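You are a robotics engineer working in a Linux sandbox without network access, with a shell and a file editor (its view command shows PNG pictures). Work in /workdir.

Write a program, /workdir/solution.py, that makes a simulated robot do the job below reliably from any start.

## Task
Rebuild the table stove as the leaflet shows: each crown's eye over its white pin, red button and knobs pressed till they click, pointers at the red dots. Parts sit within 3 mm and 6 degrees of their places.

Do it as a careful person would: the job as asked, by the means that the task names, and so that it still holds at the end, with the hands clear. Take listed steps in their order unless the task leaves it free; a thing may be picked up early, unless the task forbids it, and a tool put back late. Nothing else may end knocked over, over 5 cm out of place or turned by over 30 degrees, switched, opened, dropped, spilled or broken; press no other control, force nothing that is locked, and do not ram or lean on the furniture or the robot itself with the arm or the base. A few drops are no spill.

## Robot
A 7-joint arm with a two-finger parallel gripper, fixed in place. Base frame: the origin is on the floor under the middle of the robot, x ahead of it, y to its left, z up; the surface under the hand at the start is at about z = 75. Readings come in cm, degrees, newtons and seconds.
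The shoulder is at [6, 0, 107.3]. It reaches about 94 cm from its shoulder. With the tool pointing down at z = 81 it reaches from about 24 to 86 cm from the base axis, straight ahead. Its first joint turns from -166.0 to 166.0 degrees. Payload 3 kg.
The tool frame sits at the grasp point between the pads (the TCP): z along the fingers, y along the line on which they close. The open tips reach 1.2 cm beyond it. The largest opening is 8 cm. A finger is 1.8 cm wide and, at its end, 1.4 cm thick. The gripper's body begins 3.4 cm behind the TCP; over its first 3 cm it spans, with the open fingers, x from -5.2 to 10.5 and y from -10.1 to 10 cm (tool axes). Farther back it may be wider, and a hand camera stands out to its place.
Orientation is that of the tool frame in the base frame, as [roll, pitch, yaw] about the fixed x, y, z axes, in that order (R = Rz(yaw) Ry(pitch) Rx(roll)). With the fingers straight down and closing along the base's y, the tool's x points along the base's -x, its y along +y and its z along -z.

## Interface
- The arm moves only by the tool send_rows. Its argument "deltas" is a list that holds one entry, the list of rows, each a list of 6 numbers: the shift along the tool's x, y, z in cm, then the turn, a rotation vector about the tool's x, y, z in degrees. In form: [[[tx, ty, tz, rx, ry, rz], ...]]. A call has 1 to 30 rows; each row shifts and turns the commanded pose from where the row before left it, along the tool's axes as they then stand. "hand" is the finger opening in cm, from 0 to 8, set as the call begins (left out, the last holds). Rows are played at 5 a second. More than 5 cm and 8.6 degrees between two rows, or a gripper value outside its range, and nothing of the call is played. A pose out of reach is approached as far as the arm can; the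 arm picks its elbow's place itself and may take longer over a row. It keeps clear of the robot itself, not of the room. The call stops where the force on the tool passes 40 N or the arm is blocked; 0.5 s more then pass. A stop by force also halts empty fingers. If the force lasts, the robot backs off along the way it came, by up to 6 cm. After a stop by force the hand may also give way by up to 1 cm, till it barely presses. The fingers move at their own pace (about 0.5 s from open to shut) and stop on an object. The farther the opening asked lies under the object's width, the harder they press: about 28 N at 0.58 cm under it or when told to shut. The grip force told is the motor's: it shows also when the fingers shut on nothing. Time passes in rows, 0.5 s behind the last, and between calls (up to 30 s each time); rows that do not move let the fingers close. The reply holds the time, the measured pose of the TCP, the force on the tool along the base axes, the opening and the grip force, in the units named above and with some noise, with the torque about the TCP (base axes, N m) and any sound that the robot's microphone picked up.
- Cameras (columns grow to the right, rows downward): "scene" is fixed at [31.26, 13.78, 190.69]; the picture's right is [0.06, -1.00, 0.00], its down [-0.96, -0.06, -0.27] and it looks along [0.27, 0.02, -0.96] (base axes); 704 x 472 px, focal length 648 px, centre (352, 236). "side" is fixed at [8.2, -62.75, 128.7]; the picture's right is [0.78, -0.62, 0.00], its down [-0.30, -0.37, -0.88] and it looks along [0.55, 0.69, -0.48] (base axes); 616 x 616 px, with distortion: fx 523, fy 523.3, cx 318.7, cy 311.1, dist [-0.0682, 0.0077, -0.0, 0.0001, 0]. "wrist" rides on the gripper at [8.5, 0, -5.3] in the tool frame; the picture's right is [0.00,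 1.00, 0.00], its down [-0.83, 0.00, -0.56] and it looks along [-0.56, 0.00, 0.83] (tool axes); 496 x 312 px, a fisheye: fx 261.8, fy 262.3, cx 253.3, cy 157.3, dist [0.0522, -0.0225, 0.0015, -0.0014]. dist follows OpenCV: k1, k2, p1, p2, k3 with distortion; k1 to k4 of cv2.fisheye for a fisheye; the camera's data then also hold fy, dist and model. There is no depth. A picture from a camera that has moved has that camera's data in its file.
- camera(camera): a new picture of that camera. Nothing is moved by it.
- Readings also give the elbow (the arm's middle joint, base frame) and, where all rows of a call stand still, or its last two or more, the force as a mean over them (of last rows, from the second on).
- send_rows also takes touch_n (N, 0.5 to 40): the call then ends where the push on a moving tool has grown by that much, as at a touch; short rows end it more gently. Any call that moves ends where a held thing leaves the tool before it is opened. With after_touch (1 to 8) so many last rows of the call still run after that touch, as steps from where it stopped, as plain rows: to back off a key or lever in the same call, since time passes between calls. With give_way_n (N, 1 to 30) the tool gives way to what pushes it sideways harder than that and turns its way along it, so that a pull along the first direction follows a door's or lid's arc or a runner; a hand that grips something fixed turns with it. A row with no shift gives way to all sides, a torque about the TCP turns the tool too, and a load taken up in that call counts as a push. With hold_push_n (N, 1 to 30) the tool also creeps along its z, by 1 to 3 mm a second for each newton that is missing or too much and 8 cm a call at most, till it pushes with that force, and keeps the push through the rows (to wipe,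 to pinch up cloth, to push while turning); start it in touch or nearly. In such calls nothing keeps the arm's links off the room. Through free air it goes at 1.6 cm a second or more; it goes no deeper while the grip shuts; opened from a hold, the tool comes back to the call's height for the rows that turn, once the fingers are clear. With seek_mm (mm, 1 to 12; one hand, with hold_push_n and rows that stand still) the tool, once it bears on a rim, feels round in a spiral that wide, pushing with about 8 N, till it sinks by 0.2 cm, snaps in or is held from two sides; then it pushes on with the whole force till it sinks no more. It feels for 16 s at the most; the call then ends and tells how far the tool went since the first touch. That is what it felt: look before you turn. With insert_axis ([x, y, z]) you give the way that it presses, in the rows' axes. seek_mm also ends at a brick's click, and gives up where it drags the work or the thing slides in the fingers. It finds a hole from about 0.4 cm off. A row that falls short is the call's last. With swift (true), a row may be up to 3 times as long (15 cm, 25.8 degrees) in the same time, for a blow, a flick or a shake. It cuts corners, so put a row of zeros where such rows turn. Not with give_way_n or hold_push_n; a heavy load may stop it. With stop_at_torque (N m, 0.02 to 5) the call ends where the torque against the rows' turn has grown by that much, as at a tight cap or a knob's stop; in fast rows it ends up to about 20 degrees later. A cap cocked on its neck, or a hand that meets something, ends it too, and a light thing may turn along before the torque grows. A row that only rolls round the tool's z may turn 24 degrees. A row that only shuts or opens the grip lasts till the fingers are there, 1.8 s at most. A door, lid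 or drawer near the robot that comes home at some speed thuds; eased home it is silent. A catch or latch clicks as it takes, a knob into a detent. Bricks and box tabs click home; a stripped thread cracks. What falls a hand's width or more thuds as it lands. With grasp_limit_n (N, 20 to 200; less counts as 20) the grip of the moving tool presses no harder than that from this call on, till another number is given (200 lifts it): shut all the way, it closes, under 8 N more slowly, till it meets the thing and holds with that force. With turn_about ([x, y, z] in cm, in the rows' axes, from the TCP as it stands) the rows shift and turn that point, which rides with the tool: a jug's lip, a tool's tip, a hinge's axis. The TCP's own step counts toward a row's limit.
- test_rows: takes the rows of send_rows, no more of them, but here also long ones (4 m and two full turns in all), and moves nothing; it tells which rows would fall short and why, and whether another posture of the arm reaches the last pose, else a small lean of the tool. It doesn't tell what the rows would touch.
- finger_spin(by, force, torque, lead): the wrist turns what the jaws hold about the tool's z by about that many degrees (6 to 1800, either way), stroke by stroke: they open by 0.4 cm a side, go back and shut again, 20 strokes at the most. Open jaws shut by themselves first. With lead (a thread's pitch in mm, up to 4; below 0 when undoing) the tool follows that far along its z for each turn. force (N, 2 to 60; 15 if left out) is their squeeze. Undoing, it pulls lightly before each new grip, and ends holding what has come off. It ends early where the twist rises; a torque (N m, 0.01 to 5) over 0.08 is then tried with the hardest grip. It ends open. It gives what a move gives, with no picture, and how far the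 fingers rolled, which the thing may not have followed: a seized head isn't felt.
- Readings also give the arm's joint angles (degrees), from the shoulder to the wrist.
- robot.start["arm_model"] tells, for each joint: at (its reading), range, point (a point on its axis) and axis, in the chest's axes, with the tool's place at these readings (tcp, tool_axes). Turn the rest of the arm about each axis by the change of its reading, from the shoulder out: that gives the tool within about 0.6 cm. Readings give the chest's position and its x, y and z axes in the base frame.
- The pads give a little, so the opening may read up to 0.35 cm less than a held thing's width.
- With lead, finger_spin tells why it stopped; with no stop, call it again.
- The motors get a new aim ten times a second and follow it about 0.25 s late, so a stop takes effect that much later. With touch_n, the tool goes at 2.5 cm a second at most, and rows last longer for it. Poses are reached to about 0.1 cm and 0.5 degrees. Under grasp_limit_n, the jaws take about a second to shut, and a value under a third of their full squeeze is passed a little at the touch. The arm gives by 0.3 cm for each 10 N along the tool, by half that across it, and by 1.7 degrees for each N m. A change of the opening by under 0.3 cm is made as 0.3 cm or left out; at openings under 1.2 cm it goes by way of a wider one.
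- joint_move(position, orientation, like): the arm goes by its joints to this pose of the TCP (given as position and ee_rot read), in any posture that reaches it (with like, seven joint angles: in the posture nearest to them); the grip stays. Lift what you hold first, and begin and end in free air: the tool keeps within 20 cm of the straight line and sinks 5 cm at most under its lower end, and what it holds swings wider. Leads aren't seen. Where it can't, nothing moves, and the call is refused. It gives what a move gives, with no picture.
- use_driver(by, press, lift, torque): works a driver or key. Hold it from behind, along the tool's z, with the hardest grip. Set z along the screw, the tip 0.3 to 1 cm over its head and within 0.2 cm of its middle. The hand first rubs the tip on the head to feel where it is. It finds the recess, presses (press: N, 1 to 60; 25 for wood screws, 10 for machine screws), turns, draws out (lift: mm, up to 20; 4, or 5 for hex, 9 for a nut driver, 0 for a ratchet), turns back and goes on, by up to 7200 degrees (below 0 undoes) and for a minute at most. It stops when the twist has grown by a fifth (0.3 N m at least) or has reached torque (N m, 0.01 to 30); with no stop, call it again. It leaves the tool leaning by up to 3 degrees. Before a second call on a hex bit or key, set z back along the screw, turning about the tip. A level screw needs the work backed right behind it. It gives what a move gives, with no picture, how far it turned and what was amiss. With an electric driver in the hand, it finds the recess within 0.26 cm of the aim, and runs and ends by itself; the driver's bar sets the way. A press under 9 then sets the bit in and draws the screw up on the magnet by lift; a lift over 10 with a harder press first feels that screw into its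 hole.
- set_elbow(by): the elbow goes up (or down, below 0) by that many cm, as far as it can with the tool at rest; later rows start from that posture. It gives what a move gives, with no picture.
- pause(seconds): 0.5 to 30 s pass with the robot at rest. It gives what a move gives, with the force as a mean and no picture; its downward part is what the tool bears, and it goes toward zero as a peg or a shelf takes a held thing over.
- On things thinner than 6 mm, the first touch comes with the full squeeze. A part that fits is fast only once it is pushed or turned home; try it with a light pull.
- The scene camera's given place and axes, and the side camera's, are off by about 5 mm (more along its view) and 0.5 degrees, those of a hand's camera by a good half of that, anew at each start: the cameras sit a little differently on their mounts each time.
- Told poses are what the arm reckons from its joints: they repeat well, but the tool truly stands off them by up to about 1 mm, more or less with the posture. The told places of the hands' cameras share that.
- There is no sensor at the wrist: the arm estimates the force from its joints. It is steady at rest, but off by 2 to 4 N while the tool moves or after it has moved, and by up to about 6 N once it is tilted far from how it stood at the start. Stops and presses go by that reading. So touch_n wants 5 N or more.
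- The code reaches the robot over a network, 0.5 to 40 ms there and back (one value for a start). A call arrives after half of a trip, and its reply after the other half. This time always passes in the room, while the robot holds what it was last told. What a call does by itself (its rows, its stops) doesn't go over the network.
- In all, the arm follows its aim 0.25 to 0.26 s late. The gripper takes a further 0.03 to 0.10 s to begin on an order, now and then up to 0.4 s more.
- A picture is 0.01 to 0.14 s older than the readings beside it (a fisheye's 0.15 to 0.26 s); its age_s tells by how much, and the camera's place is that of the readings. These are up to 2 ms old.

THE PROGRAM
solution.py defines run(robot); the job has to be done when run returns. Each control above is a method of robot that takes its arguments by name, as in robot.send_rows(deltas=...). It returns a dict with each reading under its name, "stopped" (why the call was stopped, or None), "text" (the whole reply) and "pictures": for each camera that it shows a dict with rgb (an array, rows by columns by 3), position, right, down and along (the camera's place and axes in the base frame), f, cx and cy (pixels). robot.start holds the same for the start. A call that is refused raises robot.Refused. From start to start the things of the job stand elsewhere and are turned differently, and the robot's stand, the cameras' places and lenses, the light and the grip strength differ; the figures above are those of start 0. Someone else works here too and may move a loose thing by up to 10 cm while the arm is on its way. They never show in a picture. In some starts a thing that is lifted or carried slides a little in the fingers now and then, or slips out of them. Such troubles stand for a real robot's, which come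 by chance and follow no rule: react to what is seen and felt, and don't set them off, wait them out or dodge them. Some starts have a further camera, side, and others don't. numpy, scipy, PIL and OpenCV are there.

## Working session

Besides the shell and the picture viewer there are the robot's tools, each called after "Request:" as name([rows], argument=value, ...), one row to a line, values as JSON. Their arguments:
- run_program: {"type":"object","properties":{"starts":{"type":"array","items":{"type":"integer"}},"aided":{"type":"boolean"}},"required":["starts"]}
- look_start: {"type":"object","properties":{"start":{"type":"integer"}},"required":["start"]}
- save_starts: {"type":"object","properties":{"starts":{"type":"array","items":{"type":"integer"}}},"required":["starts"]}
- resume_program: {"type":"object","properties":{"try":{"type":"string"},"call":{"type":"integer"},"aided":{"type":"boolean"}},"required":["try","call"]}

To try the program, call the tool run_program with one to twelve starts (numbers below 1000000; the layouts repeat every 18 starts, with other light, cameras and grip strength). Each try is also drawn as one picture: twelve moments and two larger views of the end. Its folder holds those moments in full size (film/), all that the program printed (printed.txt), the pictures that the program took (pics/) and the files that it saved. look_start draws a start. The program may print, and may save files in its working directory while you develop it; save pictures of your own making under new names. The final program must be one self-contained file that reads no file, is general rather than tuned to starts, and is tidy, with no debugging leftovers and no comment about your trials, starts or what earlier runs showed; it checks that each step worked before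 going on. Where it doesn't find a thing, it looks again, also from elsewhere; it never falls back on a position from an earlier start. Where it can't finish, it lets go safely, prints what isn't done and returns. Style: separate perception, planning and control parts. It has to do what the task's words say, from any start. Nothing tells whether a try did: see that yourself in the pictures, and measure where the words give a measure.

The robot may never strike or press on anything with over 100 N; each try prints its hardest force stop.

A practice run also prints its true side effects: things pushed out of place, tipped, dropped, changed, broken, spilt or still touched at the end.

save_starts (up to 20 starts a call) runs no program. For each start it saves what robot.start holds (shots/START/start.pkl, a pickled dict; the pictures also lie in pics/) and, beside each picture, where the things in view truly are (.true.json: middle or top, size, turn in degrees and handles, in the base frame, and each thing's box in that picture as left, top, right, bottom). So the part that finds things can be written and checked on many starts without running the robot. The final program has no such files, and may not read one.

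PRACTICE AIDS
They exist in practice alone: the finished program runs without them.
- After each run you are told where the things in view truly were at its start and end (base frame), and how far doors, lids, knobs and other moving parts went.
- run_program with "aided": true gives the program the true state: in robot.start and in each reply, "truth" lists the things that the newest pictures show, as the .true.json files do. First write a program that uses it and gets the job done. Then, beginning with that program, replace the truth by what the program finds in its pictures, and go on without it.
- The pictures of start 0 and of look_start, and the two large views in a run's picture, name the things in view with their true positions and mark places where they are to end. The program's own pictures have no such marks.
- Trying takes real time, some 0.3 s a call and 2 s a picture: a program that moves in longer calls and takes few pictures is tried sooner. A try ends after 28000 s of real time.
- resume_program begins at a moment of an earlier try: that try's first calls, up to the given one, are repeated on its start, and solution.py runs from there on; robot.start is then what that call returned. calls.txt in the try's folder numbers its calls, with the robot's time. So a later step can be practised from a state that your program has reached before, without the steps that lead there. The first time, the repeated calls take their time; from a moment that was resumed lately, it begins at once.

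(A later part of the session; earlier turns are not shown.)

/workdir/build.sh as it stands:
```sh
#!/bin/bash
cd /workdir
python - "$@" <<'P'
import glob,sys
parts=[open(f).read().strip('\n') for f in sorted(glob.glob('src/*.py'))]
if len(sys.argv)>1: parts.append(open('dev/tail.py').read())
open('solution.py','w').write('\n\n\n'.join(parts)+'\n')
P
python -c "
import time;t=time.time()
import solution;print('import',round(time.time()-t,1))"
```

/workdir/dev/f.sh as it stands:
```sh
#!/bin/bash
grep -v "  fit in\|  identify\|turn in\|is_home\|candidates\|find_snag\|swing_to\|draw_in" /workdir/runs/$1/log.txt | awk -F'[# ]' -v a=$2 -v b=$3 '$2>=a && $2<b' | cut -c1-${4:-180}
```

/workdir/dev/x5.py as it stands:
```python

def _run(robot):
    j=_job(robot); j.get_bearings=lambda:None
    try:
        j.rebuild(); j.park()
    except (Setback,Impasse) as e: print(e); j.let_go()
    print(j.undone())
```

```bash
cd /workdir; grep -v "fit in\|identify\|turn in" runs/067_start169/log.txt | awk -F'[# ]' '$2>=290 && $2<=620' | cut -c1-420
```

```text
#296 t431 find_in_hand score 0.76 change [-0.05 -0.02 -0.11 | -1.6 12.9 2.6] width 0.66
#301 t445    ! stopped in row 16: the force on the tool changed by as much  None [33.46, 52.15, 79.32] [0.2, -1.7, 1.0] 0.68 
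#303 t448 advance ==== left pan support False
#311 t458 examine left pan support at [40.3 52.1 77.1] -> True (40.13 51.39 75.17 yaw 129.3 lean 0.2)
#311 t458 is_home left pan support False
#317 t465 look_at_cloth [51.3 53.  76.7] area 388 home [89.7 52.7 78.3]
#317 t465 find_snag [ 6.8 -2.5  0. ]
#317 t465 swing_to_trail 21
#317 t465 plan_grasp left pan support cost 0.0 [4.66 4.66 4.02 | -2.4 5.7 45.0] head 84 lean 6 reach 61.2 bend 49 roll -22
#322 t472   refit score 0.65 marks 0.56 change [0.03 0.04 -0.02 | 0.1 0.2 0.1]
#328 t480 find_in_hand score 0.65 change [-0.06 -0.06 -0.02 | 0.2 0.6 0.1] width 0.68
#335 t496 advance ==== left pan support False
#343 t505 find_slipped_support 0.64 (27.37 52.94 74.50 yaw 1.1 lean 17.8)
#343 t505 examine left pan support at [26.9 52.8 76. ] -> True (27.37 52.94 74.50 yaw 1.1 lean 17.8)
#343 t505 is_home left pan support False
#349 t514 look_at_cloth [33.7 58.4 76.7] area 291 home [89.7 52.7 78.3]
#349 t514 find_snag [6.7 2.8 0. ]
#349 t514 swing_to_trail -23
#349 t514 plan_pinch (41.39 57.40 77.00 yaw -90.0 lean 180.0) head 0 lean 0 reach 59.4 bend 38 roll 58
#353 t524    ! stopped in row 21: the force on the tool changed by as much  None [41.53, 57.5, 76.44] [1.8, -2.0, 3.5] 7.0 
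#355 t532 pinch_up [41.54, 57.49, 76.42] [1.6, -1.8, 8.3] width 0.32
#355 t532 plan_pull 10 (38.41 56.18 77.90 yaw 0.0 lean 180.0) head -120 lean 0 reach 56.7 bend 35 roll -180 -> (61.73 58.03 80.94 yaw -133.8 lean 171.0) head -134 lean 9 reach 68.9 bend 48 roll -180
#376 t566    tug 0.32 38.3:-0 39.1:0 40.0:1 40.6:0 41.3:-1 42.2:-1 42.8:-0 43.6:-0 44.3:1 45.0:3 45.9:2 46.5:4 47.1:6 48.0:7 48.5:12 49.5:12 50.1:14 50.8:19 52.0:13 53.2:1
#379 t575 advance ==== left pan support False
#386 t584 find_slipped_support 0.70 (27.85 52.44 74.22 yaw -1.6 lean 11.8)
#386 t584 examine left pan support at [26.7 52.9 76.4] -> True (27.85 52.44 74.22 yaw -1.6 lean 11.8)
#386 t584 is_home left pan support False
#392 t593 look_at_cloth [43.1 54.  76.7] area 348 home [89.7 52.7 78.3]
#392 t593 find_snag [7.1 1.3 0. ]
#392 t593 swing_to_trail -10
#392 t593 plan_pinch (43.89 54.41 77.00 yaw -90.0 lean 180.0) head 0 lean 0 reach 58.3 bend 36 roll 55
#396 t604    ! stopped in row 20: the force on the tool changed by as much  None [43.97, 54.42, 76.73] [1.0, -1.2, 4.0] 7.0 
#398 t609 pinch_up [43.94, 54.51, 76.67] [0.2, -1.2, 7.1] width 0.6
#398 t609 plan_pull 10 (39.97 53.91 77.90 yaw 0.0 lean 180.0) head -122 lean 0 reach 55.6 bend 34 roll -180 -> (63.35 54.75 80.94 yaw -136.3 lean 174.0) head -136 lean 6 reach 68.7 bend 51 roll -180
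#401 t618    ! stopped in row 3: the force on the tool passed its limit at  None [38.64, 54.25, 77.77] [-11.4, -0.4, 4.0] 0.6 
#403 t620    ! stopped in row 2: the force on the tool passed its limit at  None [38.71, 54.2, 77.77] [-11.2, -1.7, 4.6] 0.6 
#405 t622    ! stopped in row 2: the force on the tool passed its limit at  None [38.72, 54.25, 77.78] [-10.3, -1.6, 3.5] 0.6 
#407 t624    ! stopped in row 2: the force on the tool passed its limit at  None [38.72, 54.25, 77.78] [-10.7, -1.3, 2.6] 0.6 
#408 t626    tug 0.6 38.8:23 38.6:11! 39.0:34 38.7:11! 39.1:32 38.7:10! 39.1:33 38.7:11! 39.1:33
#411 t635 advance ==== left pan support False
#418 t643 find_slipped_support 0.68 (28.02 49.14 74.21 yaw 0.0 lean 11.5)
#418 t643 examine left pan support at [27.4 52.4 76.2] -> True (28.02 49.14 74.21 yaw 0.0 lean 11.5)
#418 t643 is_home left pan support False
#424 t652 look_at_cloth [39.5 53.7 76.7] area 243 home [89.7 52.7 78.3]
#424 t652 find_snag [7.1 1.2 0. ]
#424 t652 swing_to_trail -10
#424 t652 plan_pinch (42.37 50.84 77.00 yaw -90.0 lean 180.0) head 0 lean 0 reach 54.6 bend 31 roll 54
#428 t663    ! stopped in row 21: the force on the tool changed by as much  None [42.42, 50.86, 76.64] [1.4, -1.6, 5.4] 7.0 
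#430 t668 pinch_up [42.45, 50.89, 76.65] [2.6, -2.3, 7.9] width 0.76
#430 t668 plan_pull 10 (39.76 50.55 77.90 yaw 0.0 lean 180.0) head -124 lean 0 reach 52.7 bend 30 roll -180 -> (63.14 51.35 80.94 yaw 0.0 lean 180.0) head -138 lean 0 reach 68.3 bend 56 roll -180
#433 t676    ! stopped in row 2: the force on the tool passed its limit at  None [38.13, 50.88, 77.99] [-15.3, -2.4, 7.1] 0.76 
#434 t678    ! stopped in row 4: the force on the tool passed its limit at  None [38.09, 50.94, 77.97] [-12.3, -3.0, 5.4] 0.74 
#435 t679    ! stopped in row 3: the force on the tool passed its limit at  None [38.13, 50.94, 78.05] [-12.3, -2.5, 4.5] 0.74 
#436 t680    ! stopped in row 4: the force on the tool passed its limit at  None [38.15, 50.94, 78.07] [-12.7, -2.3, 3.9] 0.72 
#437 t681    ! stopped in row 3: the force on the tool passed its limit at  None [38.24, 50.91, 78.03] [-12.7, -2.9, 5.1] 0.72 
#438 t683    ! stopped in row 4: the force on the tool passed its limit at  None [38.25, 50.89, 77.98] [-11.6, -2.6, 6.2] 0.72 
#439 t684    ! stopped in row 3: the force on the tool passed its limit at  None [38.25, 50.91, 78.04] [-11.7, -3.5, 4.2] 0.72 
#440 t686    ! stopped in row 4: the force on the tool passed its limit at  None [38.28, 50.89, 78.01] [-11.4, -4.0, 5.6] 0.72 
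#440 t686    tug 0.72 38.3:28 38.1:15! 38.1:12! 38.1:12! 38.1:13! 38.2:13! 38.2:12! 38.2:12! 38.3:11!
#443 t695 advance ==== left pan support False
#450 t703 find_slipped_support 0.71 (27.18 45.59 74.13 yaw -2.3 lean 13.0)
#450 t703 examine left pan support at [27.6 49.1 76.2] -> True (27.18 45.59 74.13 yaw -2.3 lean 13.0)
#450 t703 is_home left pan support False
#456 t712 look_at_cloth [37.5 50.1 76.7] area 200 home [89.7 52.7 78.3]
#456 t712 find_snag [6.9 2.3 0. ]
#456 t712 swing_to_trail -18
#456 t712 plan_grasp left pan support cost 0.0 [4.66 4.66 4.02 | -2.4 5.7 45.0] head 132 lean 18 reach 46.5 bend 28 roll -22
#461 t719   refit score 0.57 marks 0.52 change [0.03 0.02 0.03 | 0.0 0.1 0.1]
#467 t728 find_in_hand score 0.51 change [0.01 -0.02 0.02 | 0.2 0.6 -1.3] width 0.68
#474 t744 advance ==== left pan support False
#482 t753 examine left pan support at [26.9 52.7 76. ] -> True (27.16 52.47 74.27 yaw 88.1 lean 14.9)
#482 t753 is_home left pan support False
#488 t760 look_at_cloth [34.9 51.9 76.7] area 191 home [89.7 52.7 78.3]
#488 t760 find_snag [6.4 3.3 0. ]
#488 t760 swing_to_trail -28
#488 t760 plan_pinch (39.40 54.85 77.00 yaw -174.6 lean 180.0) head 0 lean 0 reach 56.2 bend 34 roll 58
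#492 t771    ! stopped in row 20: the force on the tool changed by as much  None [39.56, 54.98, 76.89] [2.0, -1.1, 4.3] 7.0 
#494 t775 pinch_up [39.53, 54.93, 76.86] [1.5, -1.7, 7.2] width 0.8
#494 t775 plan_pull 10 (38.06 56.27 77.90 yaw 0.0 lean 180.0) head -120 lean 0 reach 56.6 bend 35 roll -180 -> (61.36 58.45 80.94 yaw -133.4 lean 171.0) head -133 lean 9 reach 69.0 bend 48 roll -180
#515 t808    tug 0.48 36.8:25 39.8:9 39.6:6 40.0:10 40.9:14 42.0:9 42.4:12 42.9:19 44.9:-0 44.7:-0 45.5:-1 46.1:-1 47.0:-1 47.8:-2 48.3:-2 49.2:-1 49.9:-1 50.6:-2 51.4:-2
#518 t817 advance ==== left pan support False
#525 t826 examine left pan support at [26.6 52.5 76.2] -> True (27.76 51.81 74.17 yaw -0.1 lean 11.6)
#525 t826 is_home left pan support False
#531 t833 look_at_cloth [48.7 52.7 76.7] area 231 home [89.7 52.7 78.3]
#536 t837 gauge_heap [49.2 52.2 79. ] outline [48.7 52.7 76.7] volume 973
#536 t837 plan_cloth_pickup (49.22 52.16 78.20 yaw 0.0 lean 180.0) head -130 lean 0 reach 59.5 bend 39 roll -180
#536 t837 plan_cloth_release (78.10 51.17 79.50 yaw -144.6 lean 141.0) head -145 lean 39 reach 70.7 bend 15 roll -180
#540 t849    ! stopped in row 21: the force on the tool changed by as much  None [49.24, 52.25, 77.97] [0.4, -1.6, 2.4] 6.98 
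#542 t854 pinch_up [48.97, 52.35, 78.03] [-4.2, 0.7, 8.1] width 0.76
#547 t866 advance ==== left pan support False
#555 t877 examine left pan support at [27.4 51.8 76.1] -> True (27.75 51.81 74.20 yaw -0.1 lean 11.9)
#555 t877 is_home left pan support False
#558 t882 look_at_cloth [80.  54.1 76.7] area 218 home [89.7 52.7 78.3]
#563 t886 gauge_heap [79.8 52.8 80.1] outline [80.  54.1 76.7] volume 1032
#563 t886 plan_cloth_pickup (77.36 51.06 78.20 yaw -144.4 lean 144.0) head -144 lean 36 reach 70.7 bend 18 roll -180
#563 t886 plan_cloth_release False
#563 t886 rake_stroke (66.32 52.91 77.09 yaw -0.4 lean 7.0) -> (81.02 52.80 75.89 yaw -0.4 lean 7.0)
#563 t886 plan_grasp left pan support cost 2.0 [4.74 4.74 4.16 | -35.2 -14.6 -131.2] head -137 lean 23 reach 62.3 bend 69 roll -157
#568 t897   refit score 0.60 marks 0.53 change [-0.03 -0.03 -0.01 | 0.0 0.2 0.0]
#575 t906 find_in_hand score 0.46 change [0.14 -0.01 0.04 | -0.0 -0.5 -0.3] width 0.68
#580 t929 plan_set_down (57.19 43.66 76.20 yaw -90.0 lean 0.0) head 135 lean 30 reach 63.1 bend 60 roll -128
#585 t940    ! stopped in row 16: the force on the tool changed by as much  None [62.12, 38.77, 80.49] [2.6, -2.0, 2.2] 0.68 
#587 t943 advance ==== left pan support False
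#595 t952 examine left pan support at [57.3 43.6 78.2] -> True (57.58 43.67 76.34 yaw -2.3 lean 0.2)
#595 t952 is_home left pan support False
#601 t958 look_at_cloth [88.9 56.1 76.7] area 310 home [89.7 52.7 78.3]
#606 t962 gauge_heap [88.2 54.8 78.5] outline [88.9 56.1 76.7] volume 1216
#606 t962 advance ==== left pan support False
#612 t969 examine left pan support at [57.6 43.7 78.4] -> True (57.58 43.63 76.36 yaw -2.3 lean 0.2)
#612 t969 is_home left pan support False
```

```bash
cd /workdir; export OMP_NUM_THREADS=1 OPENBLAS_NUM_THREADS=1; dev/f.sh 065_start132 395 470 170; python dev/mk.py dev/x5.py 065_start132@422
```

```text
#396 t574 sits_well right knob True 1v [-0.00 -0.02 0.05 | 0.1 -0.1 0.0] sight 1.00
#396 t574 advance ==== right knob True
#405 t586 examine red button at [ 43.9 -15.1  75.9] -> True (44.56 -14.78 75.66 yaw 34.8 lean 79.6)
#405 t586 plan_grasp red button NONE
#405 t586 plan_grasp red button cost 18.1 [1.11 0.00 0.38 | 0.0 78.0 0.0] head 33 lean 10 reach 36.7 bend 22 roll -72
#411 t594   refit score 0.80 marks 1.00 change [0.04 -0.02 0.00 | -0.7 -0.1 -0.1]
#415 t601 plan_set_down (45.27 -19.00 75.95 yaw -90.0 lean 30.0) head -90 lean 48 reach 48.0 bend 64 roll 20
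#422 t616 advance ==== red button False
#433 t629 examine red button at [ 45.3 -19.1  75.9] -> True (45.00 -19.73 75.14 yaw 173.6 lean 0.0)
#433 t629 plan_grasp red button cost 0.2 [0.25 0.00 1.77 | 0.0 12.0 0.0] head -26 lean 12 reach 40.5 bend 30 roll -0
#439 t638   refit score 0.77 marks 1.00 change [-0.01 0.00 0.03 | 0.1 0.0 0.0]
#446 t647 find_in_hand score 0.98 change [0.05 -0.05 0.07 | 0.4 -0.9 -0.1] width 1.71
#451 t655 find_in_hand score 0.88 change [0.04 0.07 0.06 | -0.5 -1.4 0.1] width 1.71
#455 t658 find_in_hand score 0.91 change [0.07 -0.02 -0.04 | 0.2 -1.7 0.0] width 1.71
#459 t662    ! stopped in row 5: the force on the tool changed by as much a None [66.75, 11.09, 84.55] [-1.1, 0.3, 1.7] 1.71 
#460 t664    ! stopped in row 4: the force on the tool changed by as much a None [66.75, 11.09, 84.55] [-1.2, 1.0, 2.6] 1.71 
#462 t681 insert red button False left [0.16 0.30 -0.90 | 0.2 0.0 -0.1] head 102 lean 8 reach 52.8 bend 38 roll -80 j7 -60.3
#467 t685 find_in_hand score 0.89 change [-0.24 -0.01 0.28 | 0.1 4.4 0.0] width 1.71
```

Request:
resume_program(try="065_start132", call=422)

```text
start 132: the program ran to its end; ended at 805 s after 126 calls; force stops 0; side effects: none; picture: runs/068_start132/film.png
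truly, at the start (base frame, cm): cream table stove middle [57.5, 10.8, 80.0], turned 92.0 degrees; steel drip ring middle [56.5, 46.0, 76.9], turned -90.0 degrees; large brass crown middle [77.4, 34.4, 77.2], turned -115.0 degrees; large black burner lid middle [68.2, 34.6, 76.9], turned -90.0 degrees; round pan support middle [73.5, 46.2, 78.5], turned -100.0 degrees; steel drip ring middle [54.1, -29.1, 76.9], turned -57.0 degrees; small brass crown middle [78.5, -15.1, 77.2], turned -2.0 degrees; small black burner lid middle [68.2, -12.6, 76.9], turned -90.0 degrees; round pan support middle [74.5, -28.9, 78.0], turned 169.0 degrees; black stove knob middle [60.5, 34.6, 77.4], turned -60.0 degrees; black stove knob middle [60.6, -14.9, 77.4], turned -31.0 degrees; red spark button middle [44.0, -15.2, 75.9], turned 120.0 degrees; grey stove board middle [65.7, 11.0, 75.6], turned -90.0 degrees
truly, at the end (base frame, cm): cream table stove middle [57.5, 10.8, 80.0], turned 92.0 degrees; steel drip ring middle [54.8, 19.5, 82.4], turned -173.0 degrees; large brass crown middle [54.8, 1.9, 83.2], turned 91.0 degrees; large black burner lid middle [55.4, 1.9, 84.3], turned 148.0 degrees; round pan support middle [54.8, 19.6, 84.0], turned 2.0 degrees; steel drip ring middle [55.3, 1.9, 82.4], turned -14.0 degrees; small brass crown middle [54.4, 19.5, 83.2], turned 92.0 degrees; small black burner lid middle [54.9, 19.6, 84.3], turned 2.0 degrees; round pan support middle [55.4, 2.0, 84.0], turned 1.0 degrees; black stove knob middle [66.5, 19.9, 83.0], turned 92.0 degrees; black stove knob middle [67.1, 2.3, 83.0], turned 92.0 degrees; red spark button middle [66.8, 11.1, 82.6], turned -42.0 degrees
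state 065_start132@422
#126 t805 >>> []
```

```bash
cd /workdir; dev/f.sh 068_start132 0 470 170; grep hole_seen runs/068_start132/log.txt
```

```text
#11 t629 hole_seen -1.16 (45.03 -19.75 75.10 yaw 0.0 lean 0.0) 2v
#11 t629 hole_seen 1.19 (45.01 -19.73 76.73 yaw 130.4 lean 178.9) 2v
#11 t629 examine red button at [ 45.3 -19.1  75.9] -> True (45.01 -19.73 76.73 yaw 130.4 lean 178.9)
#11 t629 plan_grasp red button NONE
#11 t629 plan_grasp red button cost 26.1 [-0.43 0.00 -0.30 | -0.0 -126.0 -0.0] head -79 lean 53 reach 51.2 bend 74 roll 16
#17 t640   refit score 0.88 marks 1.00 change [0.06 0.01 -0.04 | 0.0 0.0 0.0]
#22 t648 plan_set_down (54.68 -25.28 77.58 yaw 120.0 lean 90.0) head 120 lean 36 reach 58.9 bend 73 roll -162
#29 t664 advance ==== red button False
#41 t681 hole_seen 0.26 (54.43 -25.66 77.12 yaw 3.5 lean 90.1) 2v
#41 t681 hole_seen 0.26 (54.43 -25.66 77.12 yaw -60.8 lean 90.1) 2v
#56 t697 hole_seen 0.29 (54.43 -25.61 77.00 yaw -60.2 lean 88.1) 5v
#56 t697 hole_seen 0.29 (54.43 -25.61 77.00 yaw -60.2 lean 88.1) 5v
#56 t697 examine red button at [ 54.7 -25.3  77.1] -> True (54.43 -25.61 77.00 yaw -60.2 lean 88.1)
#56 t697 plan_grasp red button NONE
#56 t697 plan_grasp red button cost 17.1 [-1.15 0.00 0.50 | 0.0 -72.0 0.0] head 122 lean 19 reach 46.4 bend 22 roll -103
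#63 t713   refit score 0.85 marks 1.00 change [-0.04 0.01 -0.03 | 0.1 0.2 -0.0]
#67 t720 plan_set_down (54.45 -25.14 76.77 yaw 105.0 lean 40.0) head 105 lean 32 reach 55.9 bend 62 roll -155
#71 t728    ! stopped in row 16: the force on the tool changed by as much  None [54.55, -25.76, 77.91] [-0.5, 0.2, 1.8] 1.71 
#73 t731 advance ==== red button False
#84 t743 hole_seen 1.20 (54.54 -25.65 76.13 yaw 0.0 lean 0.0) 2v
#84 t743 hole_seen 1.20 (54.54 -25.65 76.13 yaw 25.3 lean 0.0) 2v
#84 t743 examine red button at [ 54.4 -25.2  77.1] -> True (54.54 -25.65 76.13 yaw 25.3 lean 0.0)
#84 t743 plan_grasp red button cost 0.0 [0.13 0.00 1.74 | 0.0 6.0 0.0] head 25 lean 6 reach 48.3 bend 30 roll -44
#90 t751   refit score 0.88 marks 1.00 change [0.00 0.02 -0.03 | 0.2 -0.0 0.0]
#97 t760 find_in_hand score 0.96 change [-0.02 -0.04 0.05 | 0.2 -1.8 -0.1] width 1.71
#101 t767 find_in_hand score 0.97 change [0.07 0.08 -0.00 | -0.7 -0.7 0.2] width 1.71
#105 t770 find_in_hand score 0.91 change [-0.02 -0.03 -0.04 | 0.3 0.1 -0.0] width 1.71
#109 t777    ! None snap [66.7, 11.07, 83.37] [-0.1, 2.1, 6.2] 1.71 
#110 t777 insert red button True left [0.01 -0.01 -0.01 | 0.2 0.5 -0.2] head -178 lean 4 reach 51.6 bend 30 roll -170 j7 -152.8
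#115 t783 sits_well red button True 1v [0.00 -0.01 0.00 | -0.1 -0.5 0.0] sight 1.00
#115 t783 advance ==== red button True
#125 t795 sits_well red button True 3v [-0.01 0.00 0.02 | -0.4 -0.3 -0.0] sight 1.00
#125 t795 sits_well right knob True 3v [-0.02 0.02 0.02 | 0.3 0.3 0.5] sight 1.00
#125 t795 sits_well left knob True 3v [0.00 0.01 0.03 | -0.1 -0.1 0.8] sight 1.00
#125 t795 sits_well right pan support True 3v [0.08 0.07 0.05 | -0.1 0.2 -0.1] sight 0.96
#125 t795 sits_well left pan support True 3v [0.10 0.00 0.06 | -0.1 0.0 -0.2] sight 0.96
#125 t795 sits_well small lid True 3v [0.05 -0.04 -0.01 | -3.3 0.2 -0.0] sight 1.00
#125 t795 sits_well large lid True 3v [-0.02 -0.02 0.04 | -0.1 -0.4 0.0] sight 1.00
#125 t795 sits_well small crown True 3v [-0.02 -0.13 0.35 | -1.1 1.1 -1.4] sight 0.61
#125 t795 sits_well large crown True 3v [-0.03 0.06 0.15 | 0.1 0.7 -0.9] sight 0.54
#125 t795 sits_well right drip ring True 3v [-0.01 0.03 -0.06 | 0.1 0.1 -0.0] sight 0.77
#125 t795 sits_well left drip ring True 3v [0.00 0.04 -0.08 | -0.0 -0.2 -0.2] sight 0.73
#125 t795 inspect ==== []
#126 t805 >>> []
#126 t805 cpu 16
#11 t629 hole_seen -1.16 (45.03 -19.75 75.10 yaw 0.0 lean 0.0) 2v
#11 t629 hole_seen 1.19 (45.01 -19.73 76.73 yaw 130.4 lean 178.9) 2v
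#41 t681 hole_seen 0.26 (54.43 -25.66 77.12 yaw 3.5 lean 90.1) 2v
#41 t681 hole_seen 0.26 (54.43 -25.66 77.12 yaw -60.8 lean 90.1) 2v
#56 t697 hole_seen 0.29 (54.43 -25.61 77.00 yaw -60.2 lean 88.1) 5v
#56 t697 hole_seen 0.29 (54.43 -25.61 77.00 yaw -60.2 lean 88.1) 5v
#84 t743 hole_seen 1.20 (54.54 -25.65 76.13 yaw 0.0 lean 0.0) 2v
#84 t743 hole_seen 1.20 (54.54 -25.65 76.13 yaw 25.3 lean 0.0) 2v
```

```bash
cd /workdir; ./build.sh dev
```

```text
import 1.1
```

Request:
run_program(starts=[198,201,202,203,204,206,207,208,209,210,211,212])

```text
start 198: the program ran to its end; ended at 726 s after 477 calls; force stops 0; side effects: none; picture: runs/069_start198/film.png
truly, at the start (base frame, cm): cream table stove middle [58.4, 20.5, 79.4], turned 176.0 degrees; steel drip ring middle [56.5, 56.0, 76.9], turned -90.0 degrees; large brass crown middle [77.4, 44.4, 77.2], turned -115.0 degrees; large black burner lid middle [68.2, 44.6, 76.9], turned -90.0 degrees; round pan support middle [73.5, 56.2, 78.5], turned -100.0 degrees; steel drip ring middle [47.6, -18.1, 76.7], turned -56.0 degrees; small brass crown middle [79.1, -5.6, 77.2], turned -124.0 degrees; small black burner lid middle [64.7, 0.9, 76.9], turned -163.0 degrees; round pan support middle [68.8, -22.4, 78.0], turned 57.0 degrees; black stove knob middle [60.5, 44.6, 77.4], turned -60.0 degrees; black stove knob middle [54.5, -4.4, 77.4], turned 69.0 degrees; red spark button middle [44.2, -4.5, 75.9], turned -118.0 degrees
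truly, at the end (base frame, cm): cream table stove middle [58.4, 20.5, 79.4], turned 176.0 degrees; steel drip ring middle [66.9, 17.3, 82.2], turned 48.0 degrees; large brass crown middle [66.8, 16.8, 83.0], turned 175.0 degrees; large black burner lid middle [66.8, 17.4, 84.1], turned -64.0 degrees; round pan support middle [49.3, 18.8, 83.1], turned -4.0 degrees; steel drip ring middle [49.4, 18.7, 81.5], turned -86.0 degrees; small brass crown middle [49.3, 18.2, 82.3], turned 176.0 degrees; small black burner lid middle [49.3, 18.8, 83.4], turned -41.0 degrees; round pan support middle [66.9, 17.4, 83.8], turned -94.0 degrees; black stove knob middle [67.8, 29.1, 82.7], turned 175.0 degrees; black stove knob middle [50.2, 30.5, 82.0], turned 176.0 degrees; red spark button middle [59.0, 29.8, 82.0], turned -31.0 degrees
#113 t201 >>> The large crown: it slipped out of the fingers.
#477 t726 >>> The stove is rebuilt.

start 201: the program ran to its end; ended at 598 s after 395 calls; force stops 0; side effects: none; picture: runs/069_start201/film.png
truly, at the start (base frame, cm): cream table stove middle [43.6, 52.1, 80.0], turned -45.0 degrees; steel drip ring middle [14.5, 72.5, 76.9], turned -45.0 degrees; large brass crown middle [37.5, 79.0, 77.2], turned -70.0 degrees; large black burner lid middle [30.8, 72.7, 76.9], turned -45.0 degrees; round pan support middle [26.4, 84.6, 78.5], turned -55.0 degrees; steel drip ring middle [64.6, 22.0, 76.9], turned -48.0 degrees; small brass crown middle [70.5, 46.0, 77.2], turned -20.0 degrees; small black burner lid middle [64.2, 39.3, 76.9], turned -45.0 degrees; round pan support middle [76.2, 34.9, 78.5], turned -35.0 degrees; black stove knob middle [20.8, 60.0, 77.4], turned -1.0 degrees; black stove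 knob middle [58.8, 33.9, 77.4], turned -75.0 degrees; red spark button middle [52.8, 20.6, 75.9], turned -23.0 degrees
truly, at the end (base frame, cm): cream table stove middle [43.6, 52.1, 80.0], turned -45.0 degrees; steel drip ring middle [39.1, 60.0, 82.4], turned -116.0 degrees; large brass crown middle [39.5, 60.4, 83.2], turned -44.0 degrees; large black burner lid middle [39.1, 60.0, 84.3], turned 156.0 degrees; round pan support middle [39.1, 60.0, 84.0], turned 45.0 degrees; steel drip ring middle [51.5, 47.6, 82.4], turned -22.0 degrees; small brass crown middle [51.9, 47.9, 83.2], turned -44.0 degrees; small black burner lid middle [51.5, 47.6, 84.3], turned -180.0 degrees; round pan support middle [51.6, 47.7, 84.0], turned 135.0 degrees; black stove knob middle [24.9, 64.8, 77.4], turned 7.0 degrees; black stove knob middle [58.8, 33.9, 77.4], turned -75.0 degrees; red spark button middle [52.8, 20.6, 75.9], turned -23.0 degrees; grey stove board middle [45.8, 54.2, 75.6], turned -45.0 degrees; red tea towel middle [34.5, 101.3, 76.3], its own corners [[43.3, 95.9, 75.1], [37.1, 115.0, 75.1], [24.2, 109.0, 75.3], [46.9, 100.5, 75.1]], 32% lying open; table stove leaflet middle [68.2, 71.4, 88.3], turned -46.0 degrees
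#328 t498 >>> The left knob: it is no longer where it was.
#353 t546 >>> The left knob: no grasp is in reach.
#363 t558 >>> The left knob: no grasp is in reach.
#373 t570 >>> The left knob: no grasp is in reach.
#383 t582 >>> The left knob: no grasp is in reach.
#393 t594 >>> The left knob: no grasp is in reach.
#394 t596 >>> Stopped: too many attempts have failed.
#395 t598 >>> Not done: the left knob is not on its seat; the right knob is not on its seat; the red button is not on its seat.

start 202: the program ran to its end; ended at 673 s after 463 calls; force stops 0; side effects: none; picture: runs/069_start202/film.png
truly, at the start (base frame, cm): cream table stove middle [63.4, 20.9, 79.4], turned 0.0 degrees; steel drip ring middle [61.5, 51.0, 76.9], turned -90.0 degrees; large brass crown middle [82.4, 39.4, 77.2], turned -115.0 degrees; large black burner lid middle [73.2, 39.6, 76.9], turned -90.0 degrees; round pan support middle [78.5, 51.2, 78.5], turned -100.0 degrees; steel drip ring middle [55.9, -26.2, 76.6], turned -34.0 degrees; small brass crown middle [82.4, -7.3, 77.2], turned -65.0 degrees; small black burner lid middle [73.2, -7.6, 76.9], turned -90.0 degrees; round pan support middle [73.7, -25.3, 78.0], turned 176.0 degrees; black stove knob middle [65.5, 39.6, 77.4], turned -60.0 degrees; black stove knob middle [61.5, -14.4, 77.4], turned -144.0 degrees; red spark button middle [53.2, -13.8, 75.9], turned 92.0 degrees
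truly, at the end (base frame, cm): cream table stove middle [63.4, 20.9, 79.4], turned 0.0 degrees; steel drip ring middle [72.1, 23.3, 82.2], turned -163.0 degrees; large brass crown middle [54.5, 23.9, 82.3], turned 0.0 degrees; large black burner lid middle [54.4, 23.2, 83.4], turned -79.0 degrees; round pan support middle [72.1, 23.4, 83.8], turned -180.0 degrees; steel drip ring middle [54.6, 23.2, 81.5], turned -6.0 degrees; small brass crown middle [72.0, 23.9, 83.0], turned -1.0 degrees; small black burner lid middle [71.9, 23.2, 84.1], turned 30.0 degrees; round pan support middle [54.4, 23.3, 83.1], turned -180.0 degrees; black stove knob middle [72.2, 11.7, 82.7], turned 0.0 degrees; black stove knob middle [54.6, 11.6, 82.0], turned 0.0 degrees; red spark button middle [63.4, 11.6, 82.0], turned -175.0 degrees
#463 t673 >>> The stove is rebuilt.

start 203: the program ran to its end; ended at 723 s after 487 calls; force stops 0; side effects: none; picture: runs/069_start203/film.png
truly, at the start (base frame, cm): cream table stove middle [62.7, 21.0, 80.0], turned -90.0 degrees; steel drip ring middle [56.5, 56.0, 76.9], turned -90.0 degrees; large brass crown middle [77.4, 44.4, 77.2], turned -115.0 degrees; large black burner lid middle [68.2, 44.6, 76.9], turned -90.0 degrees; round pan support middle [73.5, 56.2, 78.5], turned -100.0 degrees; steel drip ring middle [55.1, -23.9, 76.6], turned 118.0 degrees; small brass crown middle [77.4, -2.3, 77.2], turned -65.0 degrees; small black burner lid middle [68.2, -2.6, 76.9], turned -90.0 degrees; round pan support middle [75.5, -17.8, 78.5], turned -60.0 degrees; black stove knob middle [60.5, 44.6, 77.4], turned -60.0 degrees; black stove knob middle [56.3, -8.7, 77.4], turned 156.0 degrees; red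 spark button middle [45.3, -8.3, 75.9], turned -177.0 degrees
truly, at the end (base frame, cm): cream table stove middle [62.7, 21.0, 80.0], turned -90.0 degrees; steel drip ring middle [65.1, 29.9, 82.4], turned -160.0 degrees; large brass crown middle [65.7, 29.8, 83.2], turned -90.0 degrees; large black burner lid middle [65.1, 29.8, 84.3], turned -31.0 degrees; round pan support middle [65.1, 29.9, 84.0], turned 0.0 degrees; steel drip ring middle [65.1, 12.2, 82.4], turned -5.0 degrees; small brass crown middle [65.7, 12.2, 83.2], turned -89.0 degrees; small black burner lid middle [65.3, 12.2, 84.3], turned -3.0 degrees; round pan support middle [65.1, 12.3, 84.0], turned -180.0 degrees; black stove knob middle [53.4, 29.8, 83.0], turned -90.0 degrees; black stove knob middle [53.4, 12.2, 83.0], turned -90.0 degrees; red spark button middle [53.4, 21.0, 82.6], turned -161.0 degrees
#328 t490 >>> The left knob: it can't be seated as it is held.
#487 t723 >>> The stove is rebuilt.

start 204: the program ran to its end; ended at 960 s after 651 calls; force stops 0; side effects: none; picture: runs/069_start204/film.png
truly, at the start (base frame, cm): cream table stove middle [57.5, 10.8, 80.0], turned 92.0 degrees; steel drip ring middle [56.5, 46.0, 76.9], turned -90.0 degrees; large brass crown middle [77.4, 34.4, 77.2], turned -115.0 degrees; large black burner lid middle [68.2, 34.6, 76.9], turned -90.0 degrees; round pan support middle [73.5, 46.2, 78.5], turned -100.0 degrees; steel drip ring middle [54.1, -29.1, 76.9], turned -57.0 degrees; small brass crown middle [78.5, -15.2, 77.2], turned -2.0 degrees; small black burner lid middle [68.2, -12.6, 76.9], turned -90.0 degrees; round pan support middle [74.5, -28.9, 78.0], turned 169.0 degrees; black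 stove knob middle [60.5, 34.6, 77.4], turned -60.0 degrees; black stove knob middle [60.6, -14.9, 77.4], turned -31.0 degrees; red spark button middle [44.0, -15.3, 75.9], turned 120.0 degrees
truly, at the end (base frame, cm): cream table stove middle [57.5, 10.8, 80.0], turned 92.0 degrees; steel drip ring middle [54.8, 19.6, 82.4], turned 173.0 degrees; large brass crown middle [54.8, 1.8, 83.2], turned 91.0 degrees; large black burner lid middle [55.3, 1.8, 84.3], turned -90.0 degrees; round pan support middle [54.9, 19.5, 84.0], turned 2.0 degrees; steel drip ring middle [55.4, 1.9, 82.4], turned -4.0 degrees; small brass crown middle [54.3, 19.5, 83.2], turned 92.0 degrees; small black burner lid middle [54.8, 19.5, 84.3], turned 26.0 degrees; round pan support middle [55.4, 2.0, 84.0], turned 2.0 degrees; black stove knob middle [66.5, 19.8, 83.0], turned 92.0 degrees; black stove knob middle [67.1, 2.2, 83.0], turned 92.0 degrees; red spark button middle [66.8, 11.0, 82.6], turned 15.0 degrees
#107 t177 >>> The large crown: the arm fell short of its goal.
#189 t298 >>> The small crown: it does not sit right.
#651 t960 >>> The stove is rebuilt.

start 206: the program ran to its end; ended at 704 s after 484 calls; force stops 0; side effects: none; picture: runs/069_start206/film.png
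truly, at the start (base frame, cm): cream table stove middle [67.7, 16.0, 80.0], turned -90.0 degrees; steel drip ring middle [61.5, 51.0, 76.9], turned -90.0 degrees; large brass crown middle [82.4, 39.4, 77.2], turned -115.0 degrees; large black burner lid middle [73.2, 39.6, 76.9], turned -90.0 degrees; round pan support middle [78.5, 51.2, 78.5], turned -100.0 degrees; steel drip ring middle [61.5, -19.0, 76.9], turned -90.0 degrees; small brass crown middle [81.2, -12.1, 77.2], turned -117.0 degrees; small black burner lid middle [73.2, -7.6, 76.9], turned -90.0 degrees; round pan support middle [81.2, -28.0, 78.0], turned -71.0 degrees; black stove knob middle [65.5, 39.6, 77.4], turned -60.0 degrees; black stove knob middle [65.5, -7.6, 77.4], turned -120.0 degrees; red spark button middle [53.0, -17.9, 75.9], turned -24.0 degrees
truly, at the end (base frame, cm): cream table stove middle [67.7, 16.0, 80.0], turned -90.0 degrees; steel drip ring middle [70.0, 24.8, 82.4], turned -160.0 degrees; large brass crown middle [70.6, 24.8, 83.2], turned -91.0 degrees; large black burner lid middle [70.1, 24.8, 84.3], turned -170.0 degrees; round pan support middle [70.1, 24.8, 84.0], turned 0.0 degrees; steel drip ring middle [70.2, 7.2, 82.4], turned -72.0 degrees; small brass crown middle [70.6, 7.2, 83.2], turned -90.0 degrees; small black burner lid middle [70.1, 7.3, 84.3], turned 144.0 degrees; round pan support middle [70.1, 7.3, 84.0], turned 90.0 degrees; black stove knob middle [58.4, 24.8, 83.0], turned -90.0 degrees; black stove knob middle [58.4, 7.2, 83.0], turned -90.0 degrees; red spark button middle [58.4, 16.0, 82.6], turned -24.0 degrees
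#484 t704 >>> The stove is rebuilt.

start 207: the program ran to its end; ended at 667 s after 462 calls; force stops 0; side effects: none; picture: runs/069_start207/film.png
truly, at the start (base frame, cm): cream table stove middle [62.7, 21.0, 80.0], turned -90.0 degrees; steel drip ring middle [56.5, 56.0, 76.9], turned -90.0 degrees; large brass crown middle [77.4, 44.4, 77.2], turned -115.0 degrees; large black burner lid middle [68.2, 44.6, 76.9], turned -90.0 degrees; round pan support middle [73.5, 56.2, 78.5], turned -100.0 degrees; steel drip ring middle [49.7, -15.5, 76.9], turned 30.0 degrees; small brass crown middle [77.4, -2.4, 77.2], turned -65.0 degrees; small black burner lid middle [68.2, -2.6, 76.9], turned -90.0 degrees; round pan support middle [70.9, -15.9, 78.5], turned 102.0 degrees; black stove knob middle [60.5, 44.6, 77.4], turned -60.0 degrees; black stove knob middle [60.5, -2.6, 77.4], turned -120.0 degrees; red spark button middle [55.1, -4.6, 77.1], turned 43.0 degrees; grey stove board middle [65.7, 21.0, 75.6], turned -90.0 degrees
truly, at the end (base frame, cm): cream table stove middle [62.7, 21.0, 80.0], turned -90.0 degrees; steel drip ring middle [65.1, 29.9, 82.4], turned -162.0 degrees; large brass crown middle [65.6, 29.8, 83.2], turned -90.0 degrees; large black burner lid middle [65.1, 29.8, 84.3], turned 102.0 degrees; round pan support middle [65.1, 29.8, 84.0], turned 0.0 degrees; steel drip ring middle [65.1, 12.1, 82.4], turned 58.0 degrees; small brass crown middle [65.6, 12.2, 83.2], turned -89.0 degrees; small black burner lid middle [65.2, 12.1, 84.3], turned -37.0 degrees; round pan support middle [65.0, 12.2, 84.0], turned 0.0 degrees; black stove knob middle [53.4, 29.8, 83.0], turned -90.0 degrees; black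 stove knob middle [53.4, 12.2, 83.0], turned -90.0 degrees; red spark button middle [53.4, 21.0, 82.6], turned 109.0 degrees
#462 t667 >>> The stove is rebuilt.

start 208: the program ran to its end; ended at 767 s after 511 calls; force stops 0; side effects: none; picture: runs/069_start208/film.png
truly, at the start (base frame, cm): cream table stove middle [67.7, 16.0, 80.0], turned -90.0 degrees; steel drip ring middle [61.5, 51.0, 76.9], turned -90.0 degrees; large brass crown middle [82.4, 39.4, 77.2], turned -115.0 degrees; large black burner lid middle [73.2, 39.6, 76.9], turned -90.0 degrees; round pan support middle [78.5, 51.2, 78.5], turned -100.0 degrees; steel drip ring middle [53.2, -19.0, 76.8], turned 95.0 degrees; small brass crown middle [83.6, -11.1, 77.2], turned 63.0 degrees; small black burner lid middle [75.7, -9.8, 76.9], turned 15.0 degrees; round pan support middle [77.0, -27.5, 78.0], turned 101.0 degrees; black stove knob middle [65.5, 39.6, 77.4], turned -60.0 degrees; black stove knob middle [64.4, -12.0, 77.4], turned -47.0 degrees; red spark button middle [48.8, -8.1, 75.9], turned 102.0 degrees
truly, at the end (base frame, cm): cream table stove middle [67.7, 16.0, 80.0], turned -90.0 degrees; steel drip ring middle [70.1, 24.8, 82.4], turned -171.0 degrees; large brass crown middle [70.7, 24.8, 83.2], turned -90.0 degrees; large black burner lid middle [70.1, 24.7, 84.3], turned -173.0 degrees; round pan support middle [70.2, 24.9, 84.0], turned 0.0 degrees; steel drip ring middle [70.1, 7.1, 82.4], turned 71.0 degrees; small brass crown middle [70.7, 7.1, 83.2], turned -90.0 degrees; small black burner lid middle [70.2, 7.1, 84.3], turned 108.0 degrees; round pan support middle [70.1, 7.3, 84.0], turned -90.0 degrees; black stove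 knob middle [58.4, 24.8, 83.0], turned -89.0 degrees; black stove knob middle [58.4, 7.2, 83.0], turned -89.0 degrees; red spark button middle [58.4, 16.0, 82.6], turned 105.0 degrees
#316 t495 >>> The right pan support: it slipped out of the fingers.
#511 t767 >>> The stove is rebuilt.

start 209: the program ran to its end; ended at 726 s after 482 calls; force stops 0; side effects: none; picture: runs/069_start209/film.png
truly, at the start (base frame, cm): cream table stove middle [41.7, 47.8, 79.5], turned -122.0 degrees; steel drip ring middle [14.5, 72.5, 76.9], turned -45.0 degrees; large brass crown middle [37.5, 79.0, 77.2], turned -70.0 degrees; large black burner lid middle [30.8, 72.7, 76.9], turned -45.0 degrees; round pan support middle [26.4, 84.6, 78.5], turned -55.0 degrees; steel drip ring middle [67.0, 15.8, 76.9], turned 166.0 degrees; small brass crown middle [70.5, 46.0, 77.2], turned -20.0 degrees; small black burner lid middle [64.2, 39.3, 76.9], turned -45.0 degrees; round pan support middle [84.6, 31.1, 78.0], turned 31.0 degrees; black stove knob middle [24.7, 61.9, 77.4], turned -140.0 degrees; black stove knob middle [53.6, 28.3, 77.4], turned 36.0 degrees; red spark button middle [53.0, 20.7, 75.9], turned 82.0 degrees
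truly, at the end (base frame, cm): cream table stove middle [41.7, 47.8, 79.5], turned -122.0 degrees; steel drip ring middle [48.5, 53.8, 82.3], turned 88.0 degrees; large brass crown middle [48.8, 53.5, 83.1], turned -121.0 degrees; large black burner lid middle [48.2, 53.8, 84.2], turned -103.0 degrees; round pan support middle [48.4, 53.9, 83.9], turned 58.0 degrees; steel drip ring middle [39.0, 39.0, 81.6], turned -130.0 degrees; small brass crown middle [39.5, 38.7, 82.4], turned -122.0 degrees; small black burner lid middle [39.0, 39.0, 83.5], turned -150.0 degrees; round pan support middle [39.0, 39.1, 83.2], turned -122.0 degrees; black stove knob middle [38.5, 60.1, 82.7], turned -122.0 degrees; black stove knob middle [29.1, 45.3, 82.0], turned -122.0 degrees; red spark button middle [33.8, 52.7, 82.0], turned -157.0 degrees
#366 t552 >>> The right knob: it is no longer where it was.
#482 t726 >>> The stove is rebuilt.

start 210: the program ran to its end; ended at 793 s after 548 calls; force stops 0; side effects: none; picture: runs/069_start210/film.png
truly, at the start (base frame, cm): cream table stove middle [62.7, 21.0, 80.0], turned -90.0 degrees; steel drip ring middle [56.5, 56.0, 76.9], turned -90.0 degrees; large brass crown middle [77.4, 44.4, 77.2], turned -115.0 degrees; large black burner lid middle [68.2, 44.6, 76.9], turned -90.0 degrees; round pan support middle [73.5, 56.2, 78.5], turned -100.0 degrees; steel drip ring middle [48.9, -16.9, 76.9], turned 178.0 degrees; small brass crown middle [77.4, -2.3, 77.2], turned -65.0 degrees; small black burner lid middle [66.3, -1.3, 76.9], turned -87.0 degrees; round pan support middle [71.5, -21.3, 78.0], turned 96.0 degrees; black stove knob middle [60.5, 44.6, 77.4], turned -60.0 degrees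; black stove knob middle [60.5, -2.6, 77.4], turned -120.0 degrees; red spark button middle [43.7, -6.1, 75.9], turned 2.0 degrees; grey stove board middle [65.7, 21.0, 75.6], turned -90.0 degrees
truly, at the end (base frame, cm): cream table stove middle [62.7, 21.0, 80.0], turned -90.0 degrees; steel drip ring middle [65.0, 29.9, 82.4], turned -161.0 degrees; large brass crown middle [65.7, 29.8, 83.2], turned -91.0 degrees; large black burner lid middle [65.1, 29.9, 84.3], turned 136.0 degrees; round pan support middle [65.0, 29.8, 84.0], turned 0.0 degrees; steel drip ring middle [65.1, 12.1, 82.4], turned 150.0 degrees; small brass crown middle [65.6, 12.2, 83.2], turned -90.0 degrees; small black burner lid middle [65.1, 12.2, 84.3], turned -5.0 degrees; round pan support middle [65.0, 12.2, 84.0], turned 0.0 degrees; black stove knob middle [53.4, 29.8, 83.0], turned -90.0 degrees; black stove knob middle [53.4, 12.2, 83.0], turned -90.0 degrees; red spark button middle [53.4, 21.0, 82.6], turned -27.0 degrees
#173 t269 >>> The large lid: it is no longer where it was.
#548 t793 >>> The stove is rebuilt.

start 211: the program ran to its end; ended at 694 s after 479 calls; force stops 0; side effects: none; picture: runs/069_start211/film.png
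truly, at the start (base frame, cm): cream table stove middle [62.7, 21.0, 80.0], turned -90.0 degrees; steel drip ring middle [56.5, 56.0, 76.9], turned -90.0 degrees; large brass crown middle [77.4, 44.4, 77.2], turned -115.0 degrees; large black burner lid middle [68.2, 44.6, 76.9], turned -90.0 degrees; round pan support middle [73.5, 56.2, 78.5], turned -100.0 degrees; steel drip ring middle [49.3, -15.8, 76.9], turned 135.0 degrees; small brass crown middle [77.4, -2.4, 77.2], turned -65.0 degrees; small black burner lid middle [68.2, -2.6, 76.9], turned -90.0 degrees; round pan support middle [73.5, -14.2, 78.5], turned -80.0 degrees; black stove knob middle [60.5, 44.6, 77.4], turned -60.0 degrees; black stove knob middle [60.9, -10.5, 77.4], turned 104.0 degrees; red spark button middle [46.4, -4.1, 75.9], turned 68.0 degrees
truly, at the end (base frame, cm): cream table stove middle [62.7, 21.0, 80.0], turned -90.0 degrees; steel drip ring middle [65.1, 29.7, 82.4], turned -163.0 degrees; large brass crown middle [65.6, 29.8, 83.2], turned -90.0 degrees; large black burner lid middle [65.1, 29.8, 84.3], turned -77.0 degrees; round pan support middle [65.1, 29.9, 84.0], turned 0.0 degrees; steel drip ring middle [65.1, 12.1, 82.4], turned 154.0 degrees; small brass crown middle [65.6, 12.2, 83.2], turned -89.0 degrees; small black burner lid middle [65.0, 12.1, 84.3], turned -118.0 degrees; round pan support middle [65.1, 12.1, 84.0], turned -180.0 degrees; black stove knob middle [53.4, 29.8, 83.0], turned -90.0 degrees; black stove knob middle [53.4, 12.2, 83.0], turned -90.0 degrees; red spark button middle [53.4, 21.0, 82.6], turned 49.0 degrees
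#37 t85 >>> The left drip ring: it slipped out of the fingers.
#479 t694 >>> The stove is rebuilt.

start 212: the program ran to its end; ended at 810 s after 545 calls; force stops 0; side effects: none; picture: runs/069_start212/film.png
truly, at the start (base frame, cm): cream table stove middle [55.4, 9.5, 79.4], turned -159.0 degrees; steel drip ring middle [56.5, 46.0, 76.9], turned -90.0 degrees; large brass crown middle [77.4, 34.4, 77.2], turned -115.0 degrees; large black burner lid middle [68.2, 34.6, 76.9], turned -90.0 degrees; round pan support middle [73.5, 46.2, 78.5], turned -100.0 degrees; steel drip ring middle [52.2, -28.4, 76.9], turned -135.0 degrees; small brass crown middle [82.3, -15.0, 77.2], turned -57.0 degrees; small black burner lid middle [68.2, -12.6, 76.9], turned -90.0 degrees; round pan support middle [74.2, -31.0, 78.0], turned 106.0 degrees; black stove knob middle [60.5, 34.6, 77.4], turned -60.0 degrees; black stove knob middle [60.5, -12.6, 77.4], turned -120.0 degrees; red spark button middle [53.3, -15.2, 77.1], turned 10.0 degrees; grey stove board middle [65.7, 11.0, 75.6], turned -90.0 degrees
truly, at the end (base frame, cm): cream table stove middle [55.4, 9.5, 79.4], turned -159.0 degrees; steel drip ring middle [64.3, 10.5, 82.2], turned 143.0 degrees; large brass crown middle [64.6, 9.9, 83.0], turned -159.0 degrees; large black burner lid middle [64.4, 10.5, 84.1], turned -172.0 degrees; round pan support middle [64.3, 10.4, 83.8], turned 21.0 degrees; steel drip ring middle [47.9, 4.0, 81.5], turned -82.0 degrees; small brass crown middle [48.2, 3.5, 82.3], turned -160.0 degrees; small black burner lid middle [48.0, 4.0, 83.4], turned -166.0 degrees; round pan support middle [47.9, 4.0, 83.1], turned -159.0 degrees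; black stove knob middle [60.2, 21.3, 82.7], turned -160.0 degrees; black stove knob middle [43.8, 15.0, 82.0], turned -159.0 degrees; red spark button middle [52.0, 18.2, 82.0], turned 46.0 degrees
#158 t263 >>> The small crown: it slipped out of the fingers.
#273 t418 >>> The small lid: it slipped out of the fingers.
#299 t456 >>> The small lid: the fingers did not close on it.
#545 t810 >>> The stove is rebuilt.
```

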